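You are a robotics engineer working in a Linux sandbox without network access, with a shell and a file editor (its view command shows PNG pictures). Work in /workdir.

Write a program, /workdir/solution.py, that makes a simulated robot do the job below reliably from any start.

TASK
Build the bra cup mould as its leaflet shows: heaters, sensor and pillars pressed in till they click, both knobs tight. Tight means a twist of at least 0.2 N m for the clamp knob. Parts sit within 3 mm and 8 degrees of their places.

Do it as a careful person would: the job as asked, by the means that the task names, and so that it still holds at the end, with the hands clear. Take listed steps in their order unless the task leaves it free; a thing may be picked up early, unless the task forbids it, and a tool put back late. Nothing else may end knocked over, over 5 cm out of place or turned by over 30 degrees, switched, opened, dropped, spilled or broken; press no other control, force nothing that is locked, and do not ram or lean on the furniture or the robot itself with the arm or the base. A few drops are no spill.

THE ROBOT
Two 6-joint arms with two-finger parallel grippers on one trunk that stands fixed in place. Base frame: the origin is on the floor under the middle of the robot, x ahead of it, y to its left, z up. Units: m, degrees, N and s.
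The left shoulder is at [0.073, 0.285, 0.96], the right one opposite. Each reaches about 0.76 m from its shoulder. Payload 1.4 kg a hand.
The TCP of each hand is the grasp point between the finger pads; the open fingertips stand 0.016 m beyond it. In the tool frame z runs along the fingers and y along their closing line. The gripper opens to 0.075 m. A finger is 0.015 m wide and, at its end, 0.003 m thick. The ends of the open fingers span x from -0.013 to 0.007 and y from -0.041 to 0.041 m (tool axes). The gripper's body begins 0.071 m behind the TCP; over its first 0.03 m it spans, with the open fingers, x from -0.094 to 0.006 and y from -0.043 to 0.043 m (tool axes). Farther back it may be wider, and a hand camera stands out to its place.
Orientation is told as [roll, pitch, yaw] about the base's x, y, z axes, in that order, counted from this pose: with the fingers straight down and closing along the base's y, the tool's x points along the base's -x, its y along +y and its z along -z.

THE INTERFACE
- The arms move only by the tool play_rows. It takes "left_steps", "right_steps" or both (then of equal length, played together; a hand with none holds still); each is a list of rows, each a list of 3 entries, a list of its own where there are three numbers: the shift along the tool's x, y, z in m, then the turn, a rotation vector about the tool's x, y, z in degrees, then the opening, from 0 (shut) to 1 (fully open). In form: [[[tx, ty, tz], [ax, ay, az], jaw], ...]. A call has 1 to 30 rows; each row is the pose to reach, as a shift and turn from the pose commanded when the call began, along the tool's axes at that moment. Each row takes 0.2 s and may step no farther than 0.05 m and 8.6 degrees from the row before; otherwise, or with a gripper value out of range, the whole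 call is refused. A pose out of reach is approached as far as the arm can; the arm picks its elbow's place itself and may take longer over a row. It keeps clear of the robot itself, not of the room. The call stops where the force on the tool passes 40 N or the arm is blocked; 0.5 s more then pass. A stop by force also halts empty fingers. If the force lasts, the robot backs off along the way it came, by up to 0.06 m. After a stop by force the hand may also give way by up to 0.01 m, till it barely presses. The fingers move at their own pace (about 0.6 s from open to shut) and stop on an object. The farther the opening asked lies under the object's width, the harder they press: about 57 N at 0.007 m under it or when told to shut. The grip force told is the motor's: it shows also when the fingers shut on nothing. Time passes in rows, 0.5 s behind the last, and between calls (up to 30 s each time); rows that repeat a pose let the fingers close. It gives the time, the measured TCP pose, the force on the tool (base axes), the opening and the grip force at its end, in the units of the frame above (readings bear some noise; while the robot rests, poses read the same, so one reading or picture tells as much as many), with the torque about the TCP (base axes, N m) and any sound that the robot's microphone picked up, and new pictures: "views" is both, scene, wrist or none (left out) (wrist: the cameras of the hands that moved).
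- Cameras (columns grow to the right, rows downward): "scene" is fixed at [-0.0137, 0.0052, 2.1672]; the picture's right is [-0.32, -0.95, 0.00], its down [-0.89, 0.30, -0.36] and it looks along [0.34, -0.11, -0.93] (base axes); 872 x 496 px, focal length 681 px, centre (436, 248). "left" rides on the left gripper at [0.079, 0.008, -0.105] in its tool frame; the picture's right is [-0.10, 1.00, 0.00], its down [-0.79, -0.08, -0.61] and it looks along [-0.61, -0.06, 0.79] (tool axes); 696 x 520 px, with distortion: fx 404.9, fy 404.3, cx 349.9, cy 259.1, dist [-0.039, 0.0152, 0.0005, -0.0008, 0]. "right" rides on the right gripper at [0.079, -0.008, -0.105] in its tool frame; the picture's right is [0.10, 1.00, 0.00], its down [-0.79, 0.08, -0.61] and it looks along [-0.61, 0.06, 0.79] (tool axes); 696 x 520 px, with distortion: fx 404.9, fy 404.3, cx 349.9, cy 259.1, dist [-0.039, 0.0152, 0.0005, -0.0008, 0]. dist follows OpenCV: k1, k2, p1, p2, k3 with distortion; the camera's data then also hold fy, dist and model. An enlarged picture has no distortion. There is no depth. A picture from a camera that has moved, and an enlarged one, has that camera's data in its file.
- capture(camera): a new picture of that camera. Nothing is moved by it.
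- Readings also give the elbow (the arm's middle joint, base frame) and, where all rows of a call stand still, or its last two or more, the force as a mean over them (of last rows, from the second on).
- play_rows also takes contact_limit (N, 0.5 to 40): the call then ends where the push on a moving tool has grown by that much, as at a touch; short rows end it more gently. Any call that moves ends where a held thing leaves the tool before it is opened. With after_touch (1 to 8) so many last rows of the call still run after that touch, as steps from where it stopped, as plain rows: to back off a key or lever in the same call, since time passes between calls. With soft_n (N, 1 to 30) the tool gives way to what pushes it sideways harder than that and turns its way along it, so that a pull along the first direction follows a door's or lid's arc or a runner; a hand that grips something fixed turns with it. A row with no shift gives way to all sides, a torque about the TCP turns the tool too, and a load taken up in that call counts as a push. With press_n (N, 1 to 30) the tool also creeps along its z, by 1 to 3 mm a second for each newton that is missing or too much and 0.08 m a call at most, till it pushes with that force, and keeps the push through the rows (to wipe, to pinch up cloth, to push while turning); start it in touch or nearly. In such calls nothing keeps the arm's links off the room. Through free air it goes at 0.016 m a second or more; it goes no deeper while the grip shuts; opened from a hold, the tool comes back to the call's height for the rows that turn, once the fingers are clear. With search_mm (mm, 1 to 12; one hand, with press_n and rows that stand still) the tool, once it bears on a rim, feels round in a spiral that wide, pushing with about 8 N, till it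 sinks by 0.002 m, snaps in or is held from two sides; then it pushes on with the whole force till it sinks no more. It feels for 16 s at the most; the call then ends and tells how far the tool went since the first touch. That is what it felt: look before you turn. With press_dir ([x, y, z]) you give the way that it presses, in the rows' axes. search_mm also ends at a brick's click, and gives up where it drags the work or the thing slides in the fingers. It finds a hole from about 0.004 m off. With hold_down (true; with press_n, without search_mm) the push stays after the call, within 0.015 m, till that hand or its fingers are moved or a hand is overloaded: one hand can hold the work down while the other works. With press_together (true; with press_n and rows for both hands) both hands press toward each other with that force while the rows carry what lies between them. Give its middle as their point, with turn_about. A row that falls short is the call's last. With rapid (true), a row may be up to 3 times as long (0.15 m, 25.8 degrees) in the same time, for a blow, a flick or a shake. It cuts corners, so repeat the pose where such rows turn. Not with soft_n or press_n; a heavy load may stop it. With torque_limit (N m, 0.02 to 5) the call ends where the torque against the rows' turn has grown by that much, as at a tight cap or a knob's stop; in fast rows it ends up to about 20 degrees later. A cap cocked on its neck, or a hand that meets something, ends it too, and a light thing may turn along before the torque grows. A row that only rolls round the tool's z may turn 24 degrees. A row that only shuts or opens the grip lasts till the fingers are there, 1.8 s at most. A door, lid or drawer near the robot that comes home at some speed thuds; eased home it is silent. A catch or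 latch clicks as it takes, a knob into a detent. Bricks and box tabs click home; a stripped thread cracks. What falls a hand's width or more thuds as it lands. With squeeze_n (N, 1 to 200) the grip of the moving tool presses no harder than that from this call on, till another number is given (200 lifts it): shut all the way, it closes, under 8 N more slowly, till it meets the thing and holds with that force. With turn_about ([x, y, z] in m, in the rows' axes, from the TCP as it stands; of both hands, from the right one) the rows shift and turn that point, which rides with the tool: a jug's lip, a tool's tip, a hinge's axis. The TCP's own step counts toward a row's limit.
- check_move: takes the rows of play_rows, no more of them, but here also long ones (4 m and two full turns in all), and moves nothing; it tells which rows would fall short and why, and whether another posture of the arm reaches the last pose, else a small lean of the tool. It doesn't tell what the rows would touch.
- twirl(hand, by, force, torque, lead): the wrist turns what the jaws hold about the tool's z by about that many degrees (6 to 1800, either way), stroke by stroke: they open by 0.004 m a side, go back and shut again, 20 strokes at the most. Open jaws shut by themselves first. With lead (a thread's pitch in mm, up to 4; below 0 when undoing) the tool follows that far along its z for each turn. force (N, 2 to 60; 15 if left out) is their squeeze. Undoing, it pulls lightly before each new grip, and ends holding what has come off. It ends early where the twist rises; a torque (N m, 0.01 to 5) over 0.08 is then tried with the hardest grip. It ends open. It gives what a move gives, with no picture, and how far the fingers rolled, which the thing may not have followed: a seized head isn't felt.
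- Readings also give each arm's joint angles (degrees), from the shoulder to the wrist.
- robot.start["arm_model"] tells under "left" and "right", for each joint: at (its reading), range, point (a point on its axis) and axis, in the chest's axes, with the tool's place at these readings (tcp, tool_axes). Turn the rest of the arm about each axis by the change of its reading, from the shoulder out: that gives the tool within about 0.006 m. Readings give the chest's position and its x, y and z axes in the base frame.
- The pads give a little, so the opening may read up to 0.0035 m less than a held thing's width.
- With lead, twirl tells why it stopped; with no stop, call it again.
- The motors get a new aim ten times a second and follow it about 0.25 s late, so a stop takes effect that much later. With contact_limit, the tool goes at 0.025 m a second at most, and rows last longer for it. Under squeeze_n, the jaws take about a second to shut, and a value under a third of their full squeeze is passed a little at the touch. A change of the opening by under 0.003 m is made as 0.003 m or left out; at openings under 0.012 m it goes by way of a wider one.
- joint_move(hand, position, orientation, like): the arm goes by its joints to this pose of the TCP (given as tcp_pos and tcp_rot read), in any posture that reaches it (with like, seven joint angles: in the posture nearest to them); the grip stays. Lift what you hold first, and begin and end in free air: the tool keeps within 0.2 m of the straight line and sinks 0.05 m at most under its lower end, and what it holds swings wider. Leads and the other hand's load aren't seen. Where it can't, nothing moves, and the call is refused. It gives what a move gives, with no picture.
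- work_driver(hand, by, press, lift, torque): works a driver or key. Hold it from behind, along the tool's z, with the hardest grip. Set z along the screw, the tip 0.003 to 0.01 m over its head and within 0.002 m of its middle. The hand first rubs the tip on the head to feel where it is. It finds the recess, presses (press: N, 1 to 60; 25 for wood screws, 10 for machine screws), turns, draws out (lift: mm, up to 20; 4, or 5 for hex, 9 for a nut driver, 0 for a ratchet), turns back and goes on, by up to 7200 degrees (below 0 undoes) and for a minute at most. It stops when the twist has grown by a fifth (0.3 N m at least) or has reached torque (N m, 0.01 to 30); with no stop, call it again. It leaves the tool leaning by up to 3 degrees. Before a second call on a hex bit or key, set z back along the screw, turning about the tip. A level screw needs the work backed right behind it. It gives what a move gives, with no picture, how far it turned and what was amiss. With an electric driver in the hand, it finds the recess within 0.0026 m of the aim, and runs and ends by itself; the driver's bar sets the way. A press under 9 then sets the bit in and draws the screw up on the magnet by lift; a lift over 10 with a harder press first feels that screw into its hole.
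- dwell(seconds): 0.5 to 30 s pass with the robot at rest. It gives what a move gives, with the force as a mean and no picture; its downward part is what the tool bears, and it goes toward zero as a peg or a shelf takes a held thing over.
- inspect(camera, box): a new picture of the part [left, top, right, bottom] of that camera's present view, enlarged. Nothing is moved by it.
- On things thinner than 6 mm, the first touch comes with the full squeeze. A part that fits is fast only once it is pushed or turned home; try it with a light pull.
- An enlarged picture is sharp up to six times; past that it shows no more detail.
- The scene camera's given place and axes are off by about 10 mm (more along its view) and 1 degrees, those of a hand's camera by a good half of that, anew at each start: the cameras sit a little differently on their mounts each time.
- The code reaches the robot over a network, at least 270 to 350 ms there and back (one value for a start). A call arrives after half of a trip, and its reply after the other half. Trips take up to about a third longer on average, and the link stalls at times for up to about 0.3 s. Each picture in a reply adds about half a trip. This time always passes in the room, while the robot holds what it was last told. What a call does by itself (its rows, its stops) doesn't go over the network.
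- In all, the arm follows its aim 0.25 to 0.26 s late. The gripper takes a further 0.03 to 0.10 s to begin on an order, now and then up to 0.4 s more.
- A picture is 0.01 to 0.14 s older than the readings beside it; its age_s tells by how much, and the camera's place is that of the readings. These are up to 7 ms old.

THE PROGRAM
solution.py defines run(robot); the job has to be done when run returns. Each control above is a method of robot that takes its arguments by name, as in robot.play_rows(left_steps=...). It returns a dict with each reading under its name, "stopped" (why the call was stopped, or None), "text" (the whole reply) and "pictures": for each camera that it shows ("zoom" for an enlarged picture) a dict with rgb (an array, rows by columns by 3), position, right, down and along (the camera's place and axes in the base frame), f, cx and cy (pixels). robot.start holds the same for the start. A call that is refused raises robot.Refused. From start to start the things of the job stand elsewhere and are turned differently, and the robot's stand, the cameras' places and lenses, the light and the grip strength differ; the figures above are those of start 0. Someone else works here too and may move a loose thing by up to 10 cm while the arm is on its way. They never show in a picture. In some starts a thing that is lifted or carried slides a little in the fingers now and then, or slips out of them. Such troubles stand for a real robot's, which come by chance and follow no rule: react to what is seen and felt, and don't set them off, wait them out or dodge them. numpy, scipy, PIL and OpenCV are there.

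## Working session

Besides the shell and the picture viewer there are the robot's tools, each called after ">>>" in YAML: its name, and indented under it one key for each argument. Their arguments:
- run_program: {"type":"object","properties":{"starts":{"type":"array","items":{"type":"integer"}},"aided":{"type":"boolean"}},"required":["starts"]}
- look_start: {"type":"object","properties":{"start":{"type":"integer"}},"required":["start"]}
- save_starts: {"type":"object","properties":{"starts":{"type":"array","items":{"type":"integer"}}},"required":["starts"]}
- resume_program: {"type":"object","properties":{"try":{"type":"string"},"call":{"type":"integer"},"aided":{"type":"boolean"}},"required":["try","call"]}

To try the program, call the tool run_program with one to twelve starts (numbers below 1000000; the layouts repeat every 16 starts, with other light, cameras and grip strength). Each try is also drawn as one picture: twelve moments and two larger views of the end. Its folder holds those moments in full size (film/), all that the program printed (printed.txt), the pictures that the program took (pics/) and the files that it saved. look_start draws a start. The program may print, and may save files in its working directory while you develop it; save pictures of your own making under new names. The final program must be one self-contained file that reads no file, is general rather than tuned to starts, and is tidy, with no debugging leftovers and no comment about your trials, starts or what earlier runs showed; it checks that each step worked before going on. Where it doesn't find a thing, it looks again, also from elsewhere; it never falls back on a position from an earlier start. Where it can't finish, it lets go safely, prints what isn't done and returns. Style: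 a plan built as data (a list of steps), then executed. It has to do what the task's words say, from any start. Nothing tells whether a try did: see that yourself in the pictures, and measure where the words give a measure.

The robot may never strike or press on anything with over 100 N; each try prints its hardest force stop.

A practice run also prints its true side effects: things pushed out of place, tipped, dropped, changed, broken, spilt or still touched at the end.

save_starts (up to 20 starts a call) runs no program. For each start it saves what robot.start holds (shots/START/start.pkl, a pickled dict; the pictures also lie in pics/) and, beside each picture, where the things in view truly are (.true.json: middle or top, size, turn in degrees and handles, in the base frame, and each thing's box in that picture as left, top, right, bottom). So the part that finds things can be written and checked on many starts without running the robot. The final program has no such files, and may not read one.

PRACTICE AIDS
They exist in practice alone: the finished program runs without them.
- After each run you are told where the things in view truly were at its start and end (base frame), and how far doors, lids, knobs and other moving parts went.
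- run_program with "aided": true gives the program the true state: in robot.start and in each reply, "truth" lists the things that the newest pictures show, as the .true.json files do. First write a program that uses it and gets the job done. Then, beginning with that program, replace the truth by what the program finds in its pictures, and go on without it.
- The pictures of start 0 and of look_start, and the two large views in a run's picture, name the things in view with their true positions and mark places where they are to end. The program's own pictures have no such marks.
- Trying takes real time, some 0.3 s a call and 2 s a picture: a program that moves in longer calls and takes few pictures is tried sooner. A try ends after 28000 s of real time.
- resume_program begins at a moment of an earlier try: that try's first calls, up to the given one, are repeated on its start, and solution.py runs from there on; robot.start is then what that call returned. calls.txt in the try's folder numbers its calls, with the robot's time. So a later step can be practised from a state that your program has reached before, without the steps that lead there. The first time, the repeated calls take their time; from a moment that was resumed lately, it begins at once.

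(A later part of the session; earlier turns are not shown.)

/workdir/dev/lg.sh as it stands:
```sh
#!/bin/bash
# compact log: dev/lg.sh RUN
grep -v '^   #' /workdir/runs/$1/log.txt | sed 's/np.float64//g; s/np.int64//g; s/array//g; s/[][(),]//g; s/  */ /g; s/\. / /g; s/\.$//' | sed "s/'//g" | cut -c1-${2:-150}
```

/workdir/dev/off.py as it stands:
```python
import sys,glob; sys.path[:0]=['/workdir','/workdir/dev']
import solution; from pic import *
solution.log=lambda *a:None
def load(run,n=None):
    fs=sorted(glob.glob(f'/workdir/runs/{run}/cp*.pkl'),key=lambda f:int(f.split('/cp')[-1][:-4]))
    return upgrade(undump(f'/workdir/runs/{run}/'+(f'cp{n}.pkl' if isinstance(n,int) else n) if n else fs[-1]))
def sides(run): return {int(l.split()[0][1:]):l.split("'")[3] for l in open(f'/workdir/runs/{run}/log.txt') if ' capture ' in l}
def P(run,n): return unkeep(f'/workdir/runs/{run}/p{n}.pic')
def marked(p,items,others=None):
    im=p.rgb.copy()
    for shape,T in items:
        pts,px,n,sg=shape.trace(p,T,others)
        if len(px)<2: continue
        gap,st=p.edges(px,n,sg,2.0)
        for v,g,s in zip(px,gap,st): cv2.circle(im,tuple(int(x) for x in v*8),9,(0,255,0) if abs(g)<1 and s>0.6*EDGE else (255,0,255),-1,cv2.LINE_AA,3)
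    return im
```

>>> run_program:
  starts: [0,1,2,4,5,6,13]
  aided: true

```text
start 0: the program did not end by itself; ended at 3014 s after 1240 calls; force stops 0; side effects: cm spring1 is still touched; picture: runs/046_start0/film.png
truly, at the start (base frame, m): die spring middle [0.323, -0.084, 0.763], turned 53.0 degrees; die spring middle [0.608, -0.129, 0.763], turned -62.0 degrees; die spring middle [0.396, -0.47, 0.763], turned -11.0 degrees; die spring middle [0.476, -0.676, 0.763], turned 38.0 degrees; cup die middle [0.377, 0.274, 0.769], turned -96.0 degrees; cup die middle [0.336, 0.057, 0.77], turned -179.0 degrees; clamp frame middle [0.55, 0.125, 0.766], turned -90.0 degrees; guide pillar middle [0.573, -0.387, 0.787], turned -100.0 degrees; guide pillar middle [0.565, -0.436, 0.787], turned -100.0 degrees; guide pillar middle [0.557, -0.486, 0.787], turned -100.0 degrees; guide pillar middle [0.548, -0.535, 0.787], turned -100.0 degrees; heater cartridge middle [0.3, -0.511, 0.748], turned -29.0 degrees; heater cartridge middle [0.377, -0.376, 0.748], turned 174.0 degrees; heater cartridge middle [0.748, -0.465, 0.748], turned -130.0 degrees; heater cartridge middle [0.678, -0.613, 0.748], turned 131.0 degrees; heat sensor middle [0.703, -0.492, 0.746], turned 175.0 degrees
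truly, at the end (base frame, m): die spring middle [0.552, -0.063, 0.785], turned -9.0 degrees; die spring middle [0.607, -0.129, 0.783], turned -62.0 degrees; die spring middle [0.552, -0.307, 0.785], turned -25.0 degrees; die spring middle [0.427, -0.063, 0.785], turned -34.0 degrees; cup die middle [0.49, -0.121, 0.778], turned -174.0 degrees; cup die middle [0.49, -0.249, 0.778], turned 42.0 degrees; clamp frame middle [0.55, 0.125, 0.766], turned -90.0 degrees; guide pillar middle [0.552, -0.063, 0.788], turned 90.0 degrees; guide pillar middle [0.552, -0.307, 0.788], turned -40.0 degrees; guide pillar middle [0.428, -0.063, 0.788], turned -46.0 degrees; guide pillar middle [0.52, -0.489, 0.787], turned -26.0 degrees; heater cartridge middle [0.424, -0.121, 0.764], turned 74.0 degrees; heater cartridge middle [0.556, -0.249, 0.764], turned 168.0 degrees; heater cartridge middle [0.556, -0.121, 0.765], turned 41.0 degrees; heater cartridge middle [0.678, -0.613, 0.748], turned 131.0 degrees; heat sensor middle [0.46, -0.185, 0.764], turned -128.0 degrees
fetch the parts that lie out of the way: the sensor is not where it was
fetch the parts that lie out of the way: the sensor is not where it was
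fit heater 4 of 4: the heater is not where it was
fit heater 4 of 4: the heater is not where it was
fit heater 4 of 4: the heater is not where it was
fit heater 4 of 4: the heater is not where it was
fit heater 4 of 4: the heater is not where it was
FAILED fit heater 4 of 4
fit sensor 1 of 1: the sensor is not where it was
fit pillar 4 of 4: the pillar does not find its seat
fit pillar 4 of 4: the pillar is not where it was
fit pillar 4 of 4: the rack can not be shifted out of the way
fit pillar 4 of 4: the rack can not be shifted out of the way
fit pillar 4 of 4: the rack can not be shifted out of the way
FAILED fit pillar 4 of 4
fit die 1 of 2: the die is not where it was
fit die 1 of 2: the die can not be brought to its place as it is held
WATCHDOG

start 1: the program ran to its end; ended at 2450 s after 1035 calls; force stops 0; side effects: none; picture: runs/046_start1/film.png
truly, at the start (base frame, m): die spring middle [0.42, -0.038, 0.763], turned -19.0 degrees; die spring middle [0.358, 0.065, 0.763], turned 41.0 degrees; die spring middle [0.65, -0.038, 0.763], turned 116.0 degrees; die spring middle [0.44, -0.189, 0.763], turned 126.0 degrees; cup die middle [0.443, 0.443, 0.78], turned -83.0 degrees; cup die middle [0.383, 0.288, 0.77], turned -37.0 degrees; clamp frame middle [0.605, 0.425, 0.766], turned 91.0 degrees; guide pillar middle [0.619, -0.176, 0.787], turned -97.0 degrees; guide pillar middle [0.614, -0.225, 0.787], turned -97.0 degrees; guide pillar middle [0.608, -0.275, 0.787], turned -97.0 degrees; guide pillar middle [0.602, -0.325, 0.787], turned -97.0 degrees; heater cartridge middle [0.598, -0.464, 0.748], turned 153.0 degrees; heater cartridge middle [0.409, 0.018, 0.748], turned -94.0 degrees; heater cartridge middle [0.437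, -0.347, 0.748], turned 166.0 degrees; heater cartridge middle [0.482, -0.447, 0.748], turned 16.0 degrees; heat sensor middle [0.391, -0.146, 0.746], turned -62.0 degrees
truly, at the end (base frame, m): die spring middle [0.592, 0.195, 0.75], turned -11.0 degrees; die spring middle [0.536, 0.21, 0.75], turned 173.0 degrees; die spring middle [0.483, -0.574, 0.763], turned -6.0 degrees; die spring middle [0.44, -0.189, 0.763], turned 126.0 degrees; cup die middle [0.512, 0.089, 0.778], turned -112.0 degrees; cup die middle [0.527, -0.038, 0.778], turned 118.0 degrees; clamp frame middle [0.605, 0.425, 0.766], turned 91.0 degrees; guide pillar middle [0.599, -0.229, 0.787], turned -107.0 degrees; guide pillar middle [0.584, -0.277, 0.787], turned -107.0 degrees; guide pillar middle [0.568, -0.325, 0.787], turned -103.0 degrees; guide pillar middle [0.553, -0.373, 0.787], turned -91.0 degrees; heater cartridge middle [0.598, -0.464, 0.748], turned 153.0 degrees; heater cartridge middle [0.675, 0.217, 0.748], turned -88.0 degrees; heater cartridge middle [0.579, 0.096, 0.773], turned 44.0 degrees; heater cartridge middle [0.482, -0.447, 0.748], turned 16.0 degrees; heat sensor middle [0.49, 0.022, 0.764], turned -158.0 degrees
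fetch the parts that lie out of the way: no grasp takes a die to its place
fetch the parts that lie out of the way: no grasp takes a die to its place
fetch the parts that lie out of the way: no grasp takes a die to its place
fetch the parts that lie out of the way: no grasp takes a die to its place
fit heater 1 of 4: the left arm was stopped: stopped in row 3 (left hand): the arm was blocked; the commanded pose is now the measured one
fit heater 1 of 4: the left arm was stopped: stopped in row 11 (left hand): the held thing left the tool; the commanded pose is now the measured one
fit heater 1 of 4: the plate is not where it was
fit heater 1 of 4: the heater does not find its seat
fit heater 1 of 4: the heater is not where it was
FAILED fit heater 1 of 4
fit sensor 1 of 1: the sensor is not where it was
fit sensor 1 of 1: the sensor is not where it was
fit sensor 1 of 1: the sensor is not where it was
fit sensor 1 of 1: the sensor is not where it was
fit pillar 1 of 4: the plate is not where it was
fit pillar 1 of 4: the plate is not where it was
fit pillar 1 of 4: the plate is not where it was
fit pillar 1 of 4: the plate is not where it was
fit pillar 1 of 4: the plate is not where it was
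FAILED fit pillar 1 of 4
fit spring 1 of 4: the spring is not in its seat
fit spring 1 of 4: the spring is not in its seat
fit spring 1 of 4: the spring is not where it was
fit spring 1 of 4: the left arm refused a move: it found no way there; nothing moved
fit spring 1 of 4: the left arm refused a move: it found no way there; nothing moved
FAILED fit spring 1 of 4
fit frame 1 of 1: the left arm refused a move: it found no way there; nothing moved
fit frame 1 of 1: the left arm refused a move: it found no way there; nothing moved
TOO MANY

start 2: the program did not end by itself; ended at 2829 s after 1320 calls; force stops 1, the hardest at 40 N; side effects: none; picture: runs/046_start2/film.png
truly, at the start (base frame, m): die spring middle [0.556, -0.452, 0.763], turned 170.0 degrees; die spring middle [0.416, -0.186, 0.763], turned 143.0 degrees; die spring middle [0.435, -0.392, 0.763], turned -4.0 degrees; die spring middle [0.496, -0.411, 0.763], turned 24.0 degrees; cup die middle [0.434, 0.317, 0.77], turned 150.0 degrees; cup die middle [0.413, -0.014, 0.768], turned 91.0 degrees; clamp frame middle [0.732, 0.228, 0.766], turned 2.0 degrees; guide pillar middle [0.702, -0.353, 0.787], turned -91.0 degrees; guide pillar middle [0.701, -0.403, 0.787], turned -91.0 degrees; guide pillar middle [0.701, -0.453, 0.787], turned -91.0 degrees; guide pillar middle [0.7, -0.503, 0.787], turned -91.0 degrees; heater cartridge middle [0.412, -0.136, 0.748], turned 101.0 degrees; heater cartridge middle [0.469, -0.227, 0.748], turned 70.0 degrees; heater cartridge middle [0.492, -0.348, 0.748], turned -63.0 degrees; heater cartridge middle [0.468, -0.611, 0.748], turned 152.0 degrees; heat sensor middle [0.468, -0.501, 0.746], turned -51.0 degrees
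truly, at the end (base frame, m): die spring middle [0.411, -0.643, 0.75], turned 119.0 degrees; die spring middle [0.653, -0.014, 0.785], turned 170.0 degrees; die spring middle [0.653, -0.257, 0.785], turned -68.0 degrees; die spring middle [0.529, -0.013, 0.785], turned -105.0 degrees; cup die middle [0.589, -0.2, 0.778], turned 55.0 degrees; cup die middle [0.589, -0.071, 0.778], turned 90.0 degrees; clamp frame middle [0.398, -0.333, 0.754], turned -51.0 degrees; guide pillar middle [0.652, -0.013, 0.788], turned -40.0 degrees; guide pillar middle [0.652, -0.257, 0.788], turned -64.0 degrees; guide pillar middle [0.528, -0.013, 0.788], turned -31.0 degrees; guide pillar middle [0.528, -0.257, 0.788], turned -47.0 degrees; heater cartridge middle [0.524, -0.071, 0.765], turned 122.0 degrees; heater cartridge middle [0.524, -0.199, 0.764], turned -179.0 degrees; heater cartridge middle [0.656, -0.199, 0.764], turned 178.0 degrees; heater cartridge middle [0.656, -0.071, 0.764], turned 72.0 degrees; heat sensor middle [0.56, -0.135, 0.764], turned 93.0 degrees
fit heater 1 of 4: the heater does not find its seat
fit pillar 1 of 4: the plate is not where it was
fit spring 3 of 4: the spring can not be brought to its place as it is held
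fit spring 4 of 4: the right arm was stopped: stopped in row 5 (right hand): the held thing left the tool; the commanded pose is now the measured one
fit spring 4 of 4: the spring is not where it was
fit spring 4 of 4: the spring is not where it was
fit spring 4 of 4: the spring is not where it was
fit spring 4 of 4: the spring is not where it was
FAILED fit spring 4 of 4
fit frame 1 of 1: the plate is not where it was
fit frame 1 of 1: the plate is not where it was
fit frame 1 of 1: the plate is not where it was
fit frame 1 of 1: the plate is not where it was
WATCHDOG

start 4: the program did not end by itself; ended at 2810 s after 1313 calls; force stops 0; side effects: cm nut1 is still touched; picture: runs/046_start4/film.png
truly, at the start (base frame, m): die spring middle [0.439, 0.056, 0.763], turned -74.0 degrees; die spring middle [0.415, -0.511, 0.763], turned 80.0 degrees; die spring middle [0.395, -0.224, 0.763], turned 32.0 degrees; die spring middle [0.421, -0.344, 0.763], turned 166.0 degrees; cup die middle [0.491, 0.339, 0.78], turned -102.0 degrees; cup die middle [0.463, 0.202, 0.78], turned -102.0 degrees; clamp frame middle [0.65, 0.275, 0.766], turned -90.0 degrees; guide pillar middle [0.687, -0.231, 0.787], turned -101.0 degrees; guide pillar middle [0.678, -0.28, 0.787], turned -101.0 degrees; guide pillar middle [0.668, -0.329, 0.787], turned -101.0 degrees; guide pillar middle [0.658, -0.379, 0.787], turned -101.0 degrees; heater cartridge middle [0.422, -0.017, 0.748], turned 154.0 degrees; heater cartridge middle [0.505, -0.429, 0.748], turned -115.0 degrees; heater cartridge middle [0.471, -0.341, 0.748], turned -44.0 degrees; heater cartridge middle [0.462, -0.282, 0.748], turned 67.0 degrees; heat sensor middle [0.525, -0.52, 0.746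], turned -85.0 degrees
truly, at the end (base frame, m): die spring middle [0.617, 0.118, 0.765], turned -35.0 degrees; die spring middle [0.415, -0.511, 0.763], turned 80.0 degrees; die spring middle [0.58, 0.117, 0.75], turned 97.0 degrees; die spring middle [0.614, 0.097, 0.785], turned -150.0 degrees; cup die middle [0.59, -0.099, 0.778], turned 91.0 degrees; cup die middle [0.59, 0.029, 0.778], turned -140.0 degrees; clamp frame middle [0.589, -0.034, 0.821], turned -90.0 degrees; guide pillar middle [0.671, -0.233, 0.787], turned -92.0 degrees; guide pillar middle [0.658, -0.28, 0.787], turned -105.0 degrees; guide pillar middle [0.644, -0.328, 0.787], turned -105.0 degrees; guide pillar middle [0.63, -0.377, 0.787], turned -81.0 degrees; heater cartridge middle [0.524, -0.099, 0.764], turned -180.0 degrees; heater cartridge middle [0.524, 0.029, 0.764], turned 136.0 degrees; heater cartridge middle [0.462, -0.282, 0.748], turned 67.0 degrees; clamp knob middle [0.424, -0.414, 0.747], turned 51.0 degrees; clamp knob middle [0.65, -0.034, 0.857], turned 153.0 degrees
fit heater 1 of 4: the heater can not be brought to its place as it is held
fit heater 3 of 4: the heater is not where it was
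fit heater 3 of 4: the heater does not find its seat
fit heater 4 of 4: no grasp takes a die to its place
fit heater 4 of 4: no grasp takes a die to its place
fit heater 4 of 4: no grasp takes a die to its place
fit heater 4 of 4: no grasp takes a die to its place
fit heater 4 of 4: no grasp takes a die to its place
FAILED fit heater 4 of 4
fit sensor 1 of 1: the sensor is not where it was
fit pillar 1 of 4: the plate is not where it was
fit pillar 1 of 4: the right arm was stopped: stopped in row 3 (right hand): the arm was blocked; the commanded pose is now the measured one
fit pillar 1 of 4: the right arm was stopped: stopped in row 4 (right hand): the arm was blocked; the commanded pose is now the measured one
fit pillar 1 of 4: the plate is not where it was
fit pillar 1 of 4: the right arm was stopped: stopped in row 4 (right hand): the arm was blocked; the commanded pose is now the measured one
FAILED fit pillar 1 of 4
fit die 2 of 2: the die can not be brought to its place as it is held
fit die 2 of 2: the die does not find its seat
fit spring 1 of 4: the spring is not in its seat
fit spring 1 of 4: the spring is not where it was
fit spring 1 of 4: the spring is not in its seat
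fit spring 1 of 4: the spring is not where it was
fit spring 1 of 4: the spring is not in its seat
FAILED fit spring 1 of 4
fit knob 1 of 2: the knob does not find its seat
WATCHDOG

start 5: the program did not end by itself; ended at 2728 s after 1289 calls; force stops 1, the hardest at 40 N; side effects: cm nut0 is still touched; picture: runs/046_start5/film.png
truly, at the start (base frame, m): die spring middle [0.351, -0.407, 0.763], turned 136.0 degrees; die spring middle [0.598, -0.678, 0.763], turned 114.0 degrees; die spring middle [0.369, -0.175, 0.763], turned 51.0 degrees; die spring middle [0.371, -0.499, 0.763], turned -9.0 degrees; cup die middle [0.311, 0.242, 0.77], turned 72.0 degrees; cup die middle [0.3, 0.021, 0.771], turned -23.0 degrees; clamp frame middle [0.572, 0.223, 0.765], turned 83.0 degrees; guide pillar middle [0.542, -0.405, 0.787], turned -89.0 degrees; guide pillar middle [0.542, -0.455, 0.787], turned -89.0 degrees; guide pillar middle [0.542, -0.505, 0.787], turned -89.0 degrees; guide pillar middle [0.543, -0.555, 0.787], turned -89.0 degrees; heater cartridge middle [0.409, -0.531, 0.748], turned 5.0 degrees; heater cartridge middle [0.342, -0.455, 0.748], turned 108.0 degrees; heater cartridge middle [0.333, -0.254, 0.748], turned -146.0 degrees; heater cartridge middle [0.304, -0.322, 0.748], turned -135.0 degrees; heat sensor middle [0.38, -0.64, 0.746], turned 4.0 degrees
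truly, at the end (base frame, m): die spring middle [0.552, -0.306, 0.785], turned 175.0 degrees; die spring middle [0.428, -0.062, 0.785], turned 130.0 degrees; die spring middle [0.312, -0.696, 0.75], turned 90.0 degrees; cup die middle [0.311, 0.242, 0.77], turned 72.0 degrees; cup die middle [0.49, -0.121, 0.778], turned -142.0 degrees; clamp frame middle [0.279, -0.371, 0.754], turned 101.0 degrees; guide pillar middle [0.552, -0.063, 0.788], turned -44.0 degrees; guide pillar middle [0.552, -0.307, 0.788], turned -29.0 degrees; guide pillar middle [0.58, -0.404, 0.762], turned -86.0 degrees; guide pillar middle [0.428, -0.063, 0.788], turned -7.0 degrees; heater cartridge middle [0.424, -0.249, 0.764], turned -162.0 degrees; heater cartridge middle [0.556, -0.121, 0.764], turned 22.0 degrees; heater cartridge middle [0.556, -0.249, 0.764], turned 137.0 degrees; heat sensor middle [0.46, -0.185, 0.764], turned 80.0 degrees; clamp knob middle [0.552, -0.185, 0.822], turned -51.0 degrees; clamp knob middle [0.459, -0.726, 0.747], turned -91.0 degrees
fit pillar 3 of 4: the pillar does not find its seat
fit pillar 3 of 4: the pillar is not where it was
fit pillar 3 of 4: the pillar is not where it was
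fit pillar 3 of 4: the pillar does not find its seat
fit pillar 4 of 4: the pillar is not where it was
fit pillar 4 of 4: the pillar is not where it was
fit pillar 4 of 4: the pillar is not where it was
fit pillar 4 of 4: the pillar is not where it was
fit pillar 4 of 4: the pillar is not where it was
FAILED fit pillar 4 of 4
fit die 2 of 2: the right arm finds no free way
fit die 2 of 2: the right arm was stopped: out of reach
fit die 2 of 2: the right arm was stopped: out of reach
fit die 2 of 2: the right arm was stopped: out of reach
fit die 2 of 2: the right arm was stopped: out of reach
FAILED fit die 2 of 2
fit spring 4 of 4: the spring is not where it was
fit spring 4 of 4: the spring is not in its seat
fit spring 4 of 4: the spring is not where it was
fit spring 4 of 4: the spring is not where it was
fit spring 4 of 4: the spring is not where it was
FAILED fit spring 4 of 4
fit frame 1 of 1: the frame is not where it was
fit frame 1 of 1: the frame is not where it was
fit frame 1 of 1: the left arm finds no free way
fit frame 1 of 1: the left arm was stopped: out of reach
fit frame 1 of 1: the plate is not where it was
FAILED fit frame 1 of 1
WATCHDOG

start 6: the program ran to its end; ended at 2098 s after 955 calls; force stops 0; side effects: none; picture: runs/046_start6/film.png
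truly, at the start (base frame, m): die spring middle [0.336, -0.289, 0.763], turned 168.0 degrees; die spring middle [0.269, -0.31, 0.763], turned -16.0 degrees; die spring middle [0.282, 0.018, 0.763], turned 12.0 degrees; die spring middle [0.483, -0.552, 0.763], turned 78.0 degrees; cup die middle [0.324, 0.423, 0.77], turned 8.0 degrees; cup die middle [0.324, 0.188, 0.78], turned -83.0 degrees; clamp frame middle [0.566, 0.376, 0.766], turned -17.0 degrees; guide pillar middle [0.495, -0.238, 0.787], turned -97.0 degrees; guide pillar middle [0.489, -0.288, 0.787], turned -97.0 degrees; guide pillar middle [0.482, -0.337, 0.787], turned -97.0 degrees; guide pillar middle [0.476, -0.387, 0.787], turned -97.0 degrees; heater cartridge middle [0.241, -0.254, 0.748], turned 41.0 degrees; heater cartridge middle [0.648, -0.284, 0.748], turned 3.0 degrees; heater cartridge middle [0.283, -0.047, 0.748], turned -167.0 degrees; heater cartridge middle [0.315, -0.108, 0.748], turned 149.0 degrees; heat sensor middle [0.588, -0.283, 0.746], turned -47.0 degrees
truly, at the end (base frame, m): die spring middle [0.501, -0.157, 0.785], turned -139.0 degrees; die spring middle [0.377, -0.157, 0.785], turned 4.0 degrees; die spring middle [0.501, 0.087, 0.785], turned 87.0 degrees; die spring middle [0.377, 0.086, 0.785], turned -143.0 degrees; cup die middle [0.44, -0.099, 0.778], turned -40.0 degrees; cup die middle [0.44, 0.029, 0.778], turned -81.0 degrees; clamp frame middle [0.585, 0.409, 0.765], turned -14.0 degrees; guide pillar middle [0.378, -0.157, 0.788], turned 104.0 degrees; guide pillar middle [0.502, -0.157, 0.788], turned 120.0 degrees; guide pillar middle [0.502, 0.087, 0.788], turned -106.0 degrees; heater cartridge middle [0.506, -0.099, 0.764], turned -173.0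 degrees; heater cartridge middle [0.374, -0.099, 0.764], turned 133.0 degrees; heater cartridge middle [0.506, 0.029, 0.764], turned -7.0 degrees; heater cartridge middle [0.374, 0.029, 0.764], turned 133.0 degrees; heat sensor middle [0.41, -0.035, 0.764], turned -165.0 degrees; clamp knob middle [0.502, -0.035, 0.821], turned 149.0 degrees
fit frame 1 of 1: the left arm was stopped: stopped in row 4 (left hand): the held thing left the tool; the commanded pose is now the measured one
fit frame 1 of 1: the plate is not where it was
fit frame 1 of 1: the frame is not where it was
fit frame 1 of 1: the plate is not where it was
fit frame 1 of 1: the frame can not be brought to its place as it is held
FAILED fit frame 1 of 1
fit knob 1 of 2: the right arm was stopped: stopped in row 10 (right hand): the held thing left the tool; the commanded pose is now the measured one
fit knob 1 of 2: the right arm was stopped: stopped in row 4 (right hand): the held thing left the tool; the commanded pose is now the measured one
fit knob 1 of 2: the right arm was stopped: stopped in row 5 (right hand): the held thing left the tool; the commanded pose is now the measured one
fit knob 1 of 2: the right arm was stopped: stopped in row 14 (right hand): the held thing left the tool; the commanded pose is now the measured one
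fit knob 1 of 2: the right arm was stopped: stopped in row 16 (right hand): the held thing left the tool; the commanded pose is now the measured one
FAILED fit knob 1 of 2
END 955 cpu 175 MB 565

start 13: the program ran to its end; ended at 2260 s after 1014 calls; force stops 0; side effects: none; picture: runs/046_start13/film.png
truly, at the start (base frame, m): die spring middle [0.342, -0.397, 0.763], turned -179.0 degrees; die spring middle [0.613, -0.398, 0.763], turned 108.0 degrees; die spring middle [0.263, -0.427, 0.763], turned -54.0 degrees; die spring middle [0.378, -0.316, 0.763], turned 125.0 degrees; cup die middle [0.254, 0.343, 0.771], turned 87.0 degrees; cup die middle [0.267, 0.024, 0.768], turned -114.0 degrees; clamp frame middle [0.474, 0.259, 0.766], turned -94.0 degrees; guide pillar middle [0.524, -0.282, 0.787], turned -90.0 degrees; guide pillar middle [0.524, -0.332, 0.787], turned -90.0 degrees; guide pillar middle [0.524, -0.382, 0.787], turned -90.0 degrees; guide pillar middle [0.525, -0.432, 0.787], turned -90.0 degrees; heater cartridge middle [0.343, -0.444, 0.748], turned -104.0 degrees; heater cartridge middle [0.309, -0.107, 0.748], turned -39.0 degrees; heater cartridge middle [0.51, -0.56, 0.748], turned 134.0 degrees; heater cartridge middle [0.324, -0.243, 0.748], turned 158.0 degrees; heat sensor middle [0.676, -0.402, 0.746], turned -30.0 degrees
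truly, at the end (base frame, m): die spring middle [0.378, 0.036, 0.785], turned -82.0 degrees; die spring middle [0.503, 0.038, 0.785], turned 146.0 degrees; die spring middle [0.376, -0.206, 0.785], turned 46.0 degrees; die spring middle [0.502, -0.208, 0.785], turned -22.0 degrees; cup die middle [0.44, -0.149, 0.778], turned -133.0 degrees; cup die middle [0.44, -0.021, 0.778], turned -121.0 degrees; clamp frame middle [0.542, 0.324, 0.766], turned -144.0 degrees; guide pillar middle [0.502, 0.037, 0.788], turned 82.0 degrees; guide pillar middle [0.378, 0.037, 0.788], turned 135.0 degrees; guide pillar middle [0.502, -0.207, 0.788], turned -56.0 degrees; guide pillar middle [0.526, -0.433, 0.787], turned -79.0 degrees; heater cartridge middle [0.374, -0.149, 0.764], turned -164.0 degrees; heater cartridge middle [0.506, -0.149, 0.764], turned 142.0 degrees; heater cartridge middle [0.506, -0.021, 0.764], turned 58.0 degrees; heater cartridge middle [0.374, -0.021, 0.764], turned 149.0 degrees; heat sensor middle [0.41, -0.085, 0.764], turned 149.0 degrees
fit heater 1 of 4: the heater is not where it was
fit pillar 4 of 4: the right arm was stopped: stopped in row 7 (right hand): the held thing left the tool; the commanded pose is now the measured one
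fit pillar 4 of 4: no grasp takes a pillar to its place
fit pillar 4 of 4: no grasp takes a pillar to its place
fit pillar 4 of 4: no grasp takes a pillar to its place
fit pillar 4 of 4: no grasp takes a pillar to its place
FAILED fit pillar 4 of 4
fit die 2 of 2: the die can not be brought to its place as it is held
fit frame 1 of 1: the plate is not where it was
fit frame 1 of 1: the frame can not be brought to its place as it is held
fit frame 1 of 1: the frame can not be brought to its place as it is held
fit frame 1 of 1: the frame can not be brought to its place as it is held
fit frame 1 of 1: the frame can not be brought to its place as it is held
FAILED fit frame 1 of 1
fit knob 1 of 2: the right arm was stopped: stopped in row 16 (right hand): the held thing left the tool; the commanded pose is now the measured one
fit knob 1 of 2: the frame can not be brought to its place as it is held
fit knob 1 of 2: the right arm was stopped: stopped in row 16 (right hand): the held thing left the tool; the commanded pose is now the measured one
fit knob 1 of 2: the right arm was stopped: stopped in row 5 (right hand): the held thing left the tool; the commanded pose is now the measured one
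fit knob 1 of 2: the right arm was stopped: stopped in row 17 (right hand): the held thing left the tool; the commanded pose is now the measured one
FAILED fit knob 1 of 2
END 1014 cpu 149 MB 486
```

```bash
cd /workdir; for s in 0 1 2 4 5 6 13; do echo "== $s"; grep -a '^STEP' runs/046_start$s/log.txt | awk '{printf "%s/%s/%s ", $(NF-4), $(NF-2), $NF}'; echo; done; cat dev/v.py dev/held.py; dev/lg.sh 046_start6 130 | grep -v '^plan\|^CHECK\|^right\|^left' | awk '/STEP fit frame/{f=1} f' | head -70
```

```text
== 0
0/1/0 61/9/280 227/103/1199 287/126/1449 315/128/1563 362/135/1762 401/137/1936 750/264/3519 805/272/3760 825/273/3852 843/274/3929 866/276/4035 1069/297/4698 1129/307/4939 1152/311/5039 1183/313/5181 1206/316/5279 1231/318/5382 
== 1
0/1/0 60/8/257 120/53/593 166/137/990 537/202/2454 630/214/2820 803/228/3503 827/231/3591 863/234/3733 1029/260/4404 
== 2
0/1/0 55/8/248 165/74/838 165/76/840 381/94/1641 422/98/1805 465/102/1974 508/104/2147 530/106/2246 599/110/2518 640/111/2686 664/112/2788 691/113/2918 711/115/2992 733/117/3077 817/121/3432 844/123/3556 933/127/3915 1173/164/4802 
== 4
0/1/0 61/9/263 117/49/560 117/51/563 188/66/938 215/72/1071 376/91/1652 386/114/1721 440/118/1916 616/131/2589 640/133/2674 813/148/3362 1170/201/4757 1193/204/4867 
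== 5
0/1/0 63/9/279 129/56/654 129/57/656 178/60/891 235/67/1132 278/72/1297 319/77/1472 359/81/1612 387/82/1704 406/83/1770 705/103/2744 772/125/3026 792/127/3097 801/131/3129 824/134/3224 846/136/3315 866/138/3415 1055/168/4139 1204/209/4729 
== 6
0/1/0 61/9/270 169/83/874 169/84/876 210/92/1075 254/104/1270 296/110/1444 337/115/1619 410/122/1872 438/123/1976 460/124/2075 480/125/2153 502/126/2239 523/128/2314 547/132/2435 570/134/2532 596/136/2637 618/138/2724 638/140/2803 732/166/3189 952/175/4565 
== 13
0/1/0 61/9/271 132/49/651 132/54/660 207/67/1007 257/73/1230 327/82/1547 366/86/1709 411/90/1878 493/92/2179 517/93/2267 543/94/2370 565/102/2432 585/104/2516 638/111/2725 658/113/2806 680/115/2905 702/116/2996 725/118/3080 792/128/3347 1011/149/5195 
import sys; sys.path[:0]=['/workdir/dev']
from off import *
run=sys.argv[1]
sheet([(n,P(run,int(n)).rgb) for n in sys.argv[3:]],3,scale=float(sys.argv[2]))
import sys; sys.path[:0]=['/workdir/dev']
from off import *
run=sys.argv[1]; L=open(f'/workdir/runs/{run}/log.txt').readlines()
ns=[int(l.split()[0][1:]) for l,m in zip(L,L[1:]) if m.startswith(sys.argv[2])]
print(ns); k=[int(v) for v in sys.argv[4:]] or range(len(ns))
sheet([(str(ns[i]),P(run,ns[i]).rgb) for i in k],3,scale=float(sys.argv[3]))
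STEP fit frame 1 of 1 638 cpu 140 wall 2803
recheck frame 0.81 0.81 444 -0.2 1.5 0.8 -0.7 0.4 0 
recheck frame 0.83 0.85 459 0.1 -0.3 -0.1 0.2 -0 -0 
seize frame left miss 1.9 0.6 2 -0.3 0 0.1 tilt 20
TROUBLE 650 fit frame 1 of 1 : the left arm was stopped: stopped in row 4 left hand: the held thing left the tool; the commanded p
recheck frame 0.85 0.85 444 0.3 -0.1 0.5 -0.1 -0.1 -0 
recheck frame 0.68 0.86 455 -0.8 0.8 -0.7 0.2 0.2 0.4
seize frame left miss 0.7 0.2 0 -0.1 0 0 tilt 20
held frame 0.83 363 1.2 -0.2 -0.1 0.2 -0 0.2
host plate 0.0 0 0 0 0 0 0 0
TROUBLE 666 fit frame 1 of 1 : the plate is not where it was @ fit_part>move>carry>put>bring>take_aim
held frame 0.83 363 0 0 -0 0 -0 -0
held frame 0.83 380 0.9 0.1 3.3 -0.1 -0.4 -0.1
put frame height 11.4 heard 
locate plate 0.61 1055 0.6 0.5 -0.1 -0.1 -0.6 0.3
locate plate 0.7 781 1.4 0.5 0.3 -0.1 -0.3 0.2
recheck frame 0.36 0.35 447 1.6 -7.3 -1.6 -0.6 0.3 -0.7
TROUBLE 686 fit frame 1 of 1 : the frame is not where it was @ fit_part>move>carry>approach
recheck frame 0.94 0.94 451 1.4 1.9 3.7 -0 -0.4 0.1
recheck frame 0.62 0.89 448 -0.3 -0.1 -1.3 -0.6 1 0.1
seize frame left miss -1 1.5 -0.4 0.1 0.2 -0 tilt 23
held frame 0.79 377 4.5 0.1 3.6 0 -1.4 0.1
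host plate 0.0 0 0 0 0 0 0 0
TROUBLE 703 fit frame 1 of 1 : the plate is not where it was @ fit_part>move>carry>put>bring>take_aim
held frame 0.79 377 -0 0 -0 0 0 0
held frame 0.84 375 -0.6 -0.3 0.4 0.8 -1.5 0 
held frame 0.85 375 -0 0 0 -0 -0 0
held frame 0.84 374 0 0 -0 -0 0 0
held frame 0.83 374 -0 0 0 -0 -0 0
TROUBLE 714 fit frame 1 of 1 : the frame can not be brought to its place as it is held @ recover>free_hands>set_down>put>bring
FAILED fit frame 1 of 1
held frame 0.84 374 0 0 -0 -0 0 0
held frame 0.25 401 -0.7 0.4 -1.7 -1.8 -2.8 -2.7
put frame height 11.7 heard 
locate plate 0.65 1030 -0.5 -0.2 -0.1 -0 -0.3 0.1
locate plate 0.67 801 -0.8 0.1 -0.2 0 -0.3 -0 
STEP fit knob 1 of 2 732 cpu 166 wall 3189
recheck knob 0.92 0.92 106 -0.4 3.5 -2.5 -0.9 0.1 2.5
recheck knob 0.64 0.73 131 -0.5 -3.4 0.4 -0.1 0.2 0.2
seize knob right miss -1 -0.9 1.1 0.1 -0.3 -0.1 tilt 20
held knob 0.65 113 0.1 0.1 0.7 0.2 0.6 -0.1
host plate 0.55 583 -1.2 -1.3 -0.1 -0.4 -0.2 0.5
peck 0 0.6 1.6 -5.6 drift 0 0
peck 0 1.7 1 -4.7 drift 0 0
put knob height 1.1 heard 
host plate 0.62 552 -1.1 1.7 -0.7 0.2 0.2 -0.2
sits knob 0.87 130 2.1 0.6 0.3 1.2
host plate 0.53 742 -0.9 -0.4 0.9 -0.2 0.3 0.1
knob 0.81 60.8
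stroke 0 right 24 30 0.0257 0.02 
stroke 1 right 24 30 0.0259 0.07 
stroke 2 right 24 30 0.0259 -0.01 
stroke 3 right 24 30 0.0254 0.0 
stroke 4 right 24 30 0.0248 0.08 
stroke 5 right 24 30 0.0251 0.09 
stroke 6 right 24 30 0.0254 0.08 
stroke 7 right 24 30 0.0257 0.09 
host plate 0.47 762 2.3 -0.6 -0.3 -0.2 -0.3 -0.6
knob 0.74 57.5
stroke 8 right 24 30 0.0259 0.05 
stroke 9 right 24 30 0.0259 0.03 
stroke 10 right 24 30 0.0248 0.04 
stroke 11 right 24 30 0.0251 0.06 
stroke 12 right 24 30 0.0254 0.08 
stroke 13 right 24 30 0.0259 0.03 
stroke 14 right 24 30 0.0259 0.05 
stroke 15 right 24 30 0.0251 0.41 
host plate 0.51 760 0 0.7 0.2 0.1 -0.1 0 
knob 0.7 53.7
TROUBLE 892 fit knob 1 of 2 : the right arm was stopped: stopped in row 10 right hand: the held thing left the tool; the commanded
```

```bash
cd /workdir; grep -a -n 'stroke 14' -A22 runs/046_start6/log.txt | head -50 | cut -c1-260; echo; grep -a 'seize frame' -m1 -B3 -A8 runs/046_start6/log.txt | cut -c1-300
```

```text
1248:stroke 14 right 24 30 0.0259 0.05 
1249-   #878 t1942.6 play_rows r n1 p[0.4985, -0.0313, 0.8352] F[-2.3, -1.3, 0.3] w0.044 g0.1 
1250-   #879 t1945.6 play_rows r n11 p[0.4978, -0.0316, 0.8394] F[2.3, 1.6, -0.2] w0.044 g0.1 
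1251-   #880 t1948.5 play_rows r n11 p[0.5006, -0.0365, 0.8407] F[-4.2, -1.8, -0.2] w0.044 g0.2 
1252-   #881 t1949.7 play_rows r n2 p[0.5014, -0.037, 0.8409] F[-3.5, -1.5, 0.1] w0.044 g0.1 
1253-   #882 t1951.5 play_rows r n1 p[0.5018, -0.0368, 0.8394] F[-0.1, 0.8, 1.5] w0.0259 g26.7 
1254-   #883 t1954.3 play_rows r n10 p[0.4991, -0.0331, 0.8395] F[0.9, 0.2, 3.7] w0.0259 g26.3 
1255-   #884 t1957.5 play_rows r n12 p[0.4957, -0.029, 0.8377] F[-2.4, -3.9, 0.3] w0.0257 g29.3 
1256-   #885 t1958.7 play_rows r n2 p[0.4979, -0.0292, 0.8371] F[-2.6, -3.6, 0.1] w0.0251 g27.3 
1257-stroke 15 right 24 30 0.0251 0.41 
1258-   #886 t1960.1 play_rows r n1 p[0.4983, -0.0285, 0.8372] F[-1.4, -1.7, 0.0] w0.0443 g0.0 
1259-   #887 capture {'camera': 'right'}
1260-host plate 0.51 760 [ 0.   0.7  0.2  0.1 -0.1  0. ]
1261-knob 0.7 53.7
1262-   #888 t1963.9 play_rows r n11 p[0.4971, -0.0319, 0.8384] F[-0.3, 0.5, 0.3] w0.0443 g0.0 
1263-   #889 t1966.9 play_rows r n11 p[0.5006, -0.0353, 0.8411] F[0.6, -0.3, 0.7] w0.0443 g0.1 
1264-   #890 t1968.2 play_rows r n2 p[0.5011, -0.0358, 0.8406] F[-0.7, -0.2, -0.1] w0.0443 g0.1 
1265-   #891 t1970.2 play_rows r n1 p[0.5019, -0.0362, 0.8407] F[1.3, 0.4, 2.5] w0.0259 g26.2 
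1266-   #892 t1973.4 play_rows r n10 p[0.5101, -0.0245, 0.8445] F[2.9, 0.4, 0.6] w0.0 g6.5 stopped in row 10 (right hand): the held thing left the tool; the commanded pose is now the measured one
1267-TROUBLE 892 fit knob 1 of 2 : the right arm was stopped: stopped in row 10 (right hand): the held thing left the tool; the commanded pose is now the measured one @ fit_part>tighten>push>follow>send
1268-   #893 t1974.4 play_rows r n1 p[0.5126, -0.0242, 0.846] F[0.6, 1.7, 0.5] w0.0 g6.4 
1269-   #894 t1975.6 play_rows r n1 p[0.5112, -0.0246, 0.8445] F[0.9, 0.5, -0.3] w0.0446 g0.1 
1270-   #895 t1977.8 play_rows r n7 p[0.4884, -0.0485, 0.8884] F[3.3, 1.2, -0.3] w0.0446 g0.0 

   #646 t1458.1 play_rows l n1 p[0.5635, 0.3707, 0.8022] F[-3.0, 0.5, 1.0] w0.0311 g0.1 
   #647 t1459.9 play_rows l n5 p[0.5625, 0.3777, 0.7763] F[-1.1, -0.6, 0.6] w0.0311 g0.0 
   #648 t1460.9 play_rows l n1 p[0.566, 0.3764, 0.7777] F[-1.4, -0.2, 0.1] w0.0311 g0.1 
seize frame left miss [ 1.9  0.6  2.  -0.3  0.   0.1] tilt 20
   #649 t1462.1 play_rows l n1 p[0.5664, 0.3763, 0.778] F[0.1, -0.9, 0.1] w0.0159 g54.1 
   #650 t1463.8 play_rows l n4 p[0.5755, 0.3766, 0.8164] F[-0.5, 0.1, -0.9] w0.0 g41.3 stopped in row 4 (left hand): the held thing left the tool; the commanded pose is now the measured one
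TROUBLE 650 fit frame 1 of 1 : the left arm was stopped: stopped in row 4 (left hand): the held thing left the tool; the commanded pose is now the measured one @ fit_part>move>carry>lift>line>follow>send
   #651 t1464.9 play_rows r n1 p[0.2559, -0.2971, 1.0866] F[-0.2, -0.1, 0.2] w0.0365 g0.0 
   #652 t1465.9 play_rows l n1 p[0.5753, 0.3768, 0.8159] F[-0.2, 0.2, -0.6] w0.0 g41.7 
   #653 t1467.0 joint_move l n0 p[0.5753, 0.3771, 0.816] F[0.3, 0.9, 0.9] w0.0 g41.7 
   #654 t1470.2 play_rows l n12 p[0.4869, 0.2774, 1.0051] F[3.0, 0.1, 1.3] w0.0751 g0.0 
   #655 capture {'camera': 'left'}
```

```bash
cd /workdir; python3 dev/held.py 046_start6 'held frame' 0.8 0 2 3 9; ls runs/046_start6 | head -50 | tr '\n' ' '; cat runs/046_start6/calls.txt | sed -n '648,651p' | cut -c1-300
```

```text
[666, 668, 672, 703, 705, 708, 710, 712, 714, 716, 718]
calls.txt cp169.pkl cp210.pkl cp254.pkl cp296.pkl cp337.pkl cp410.pkl cp438.pkl cp460.pkl cp480.pkl cp502.pkl cp523.pkl cp547.pkl cp570.pkl cp596.pkl cp61.pkl cp618.pkl cp638.pkl cp732.pkl cp952.pkl cp955.pkl end650.pkl end666.pkl end686.pkl end703.pkl end714.pkl end892.pkl end905.pkl end918.pkl end930.pkl end948.pkl film film.png log.txt p100.pic p102.pic p106.pic p109.pic p111.pic p113.pic p116.pic p119.pic p12.pic p121.pic p124.pic p126.pic p128.pic p132.pic p134.pic p136.pic 648 1460.9 s play_rows
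649 1462.1 s play_rows
650 1463.8 s play_rows
651 1464.9 s play_rows
```

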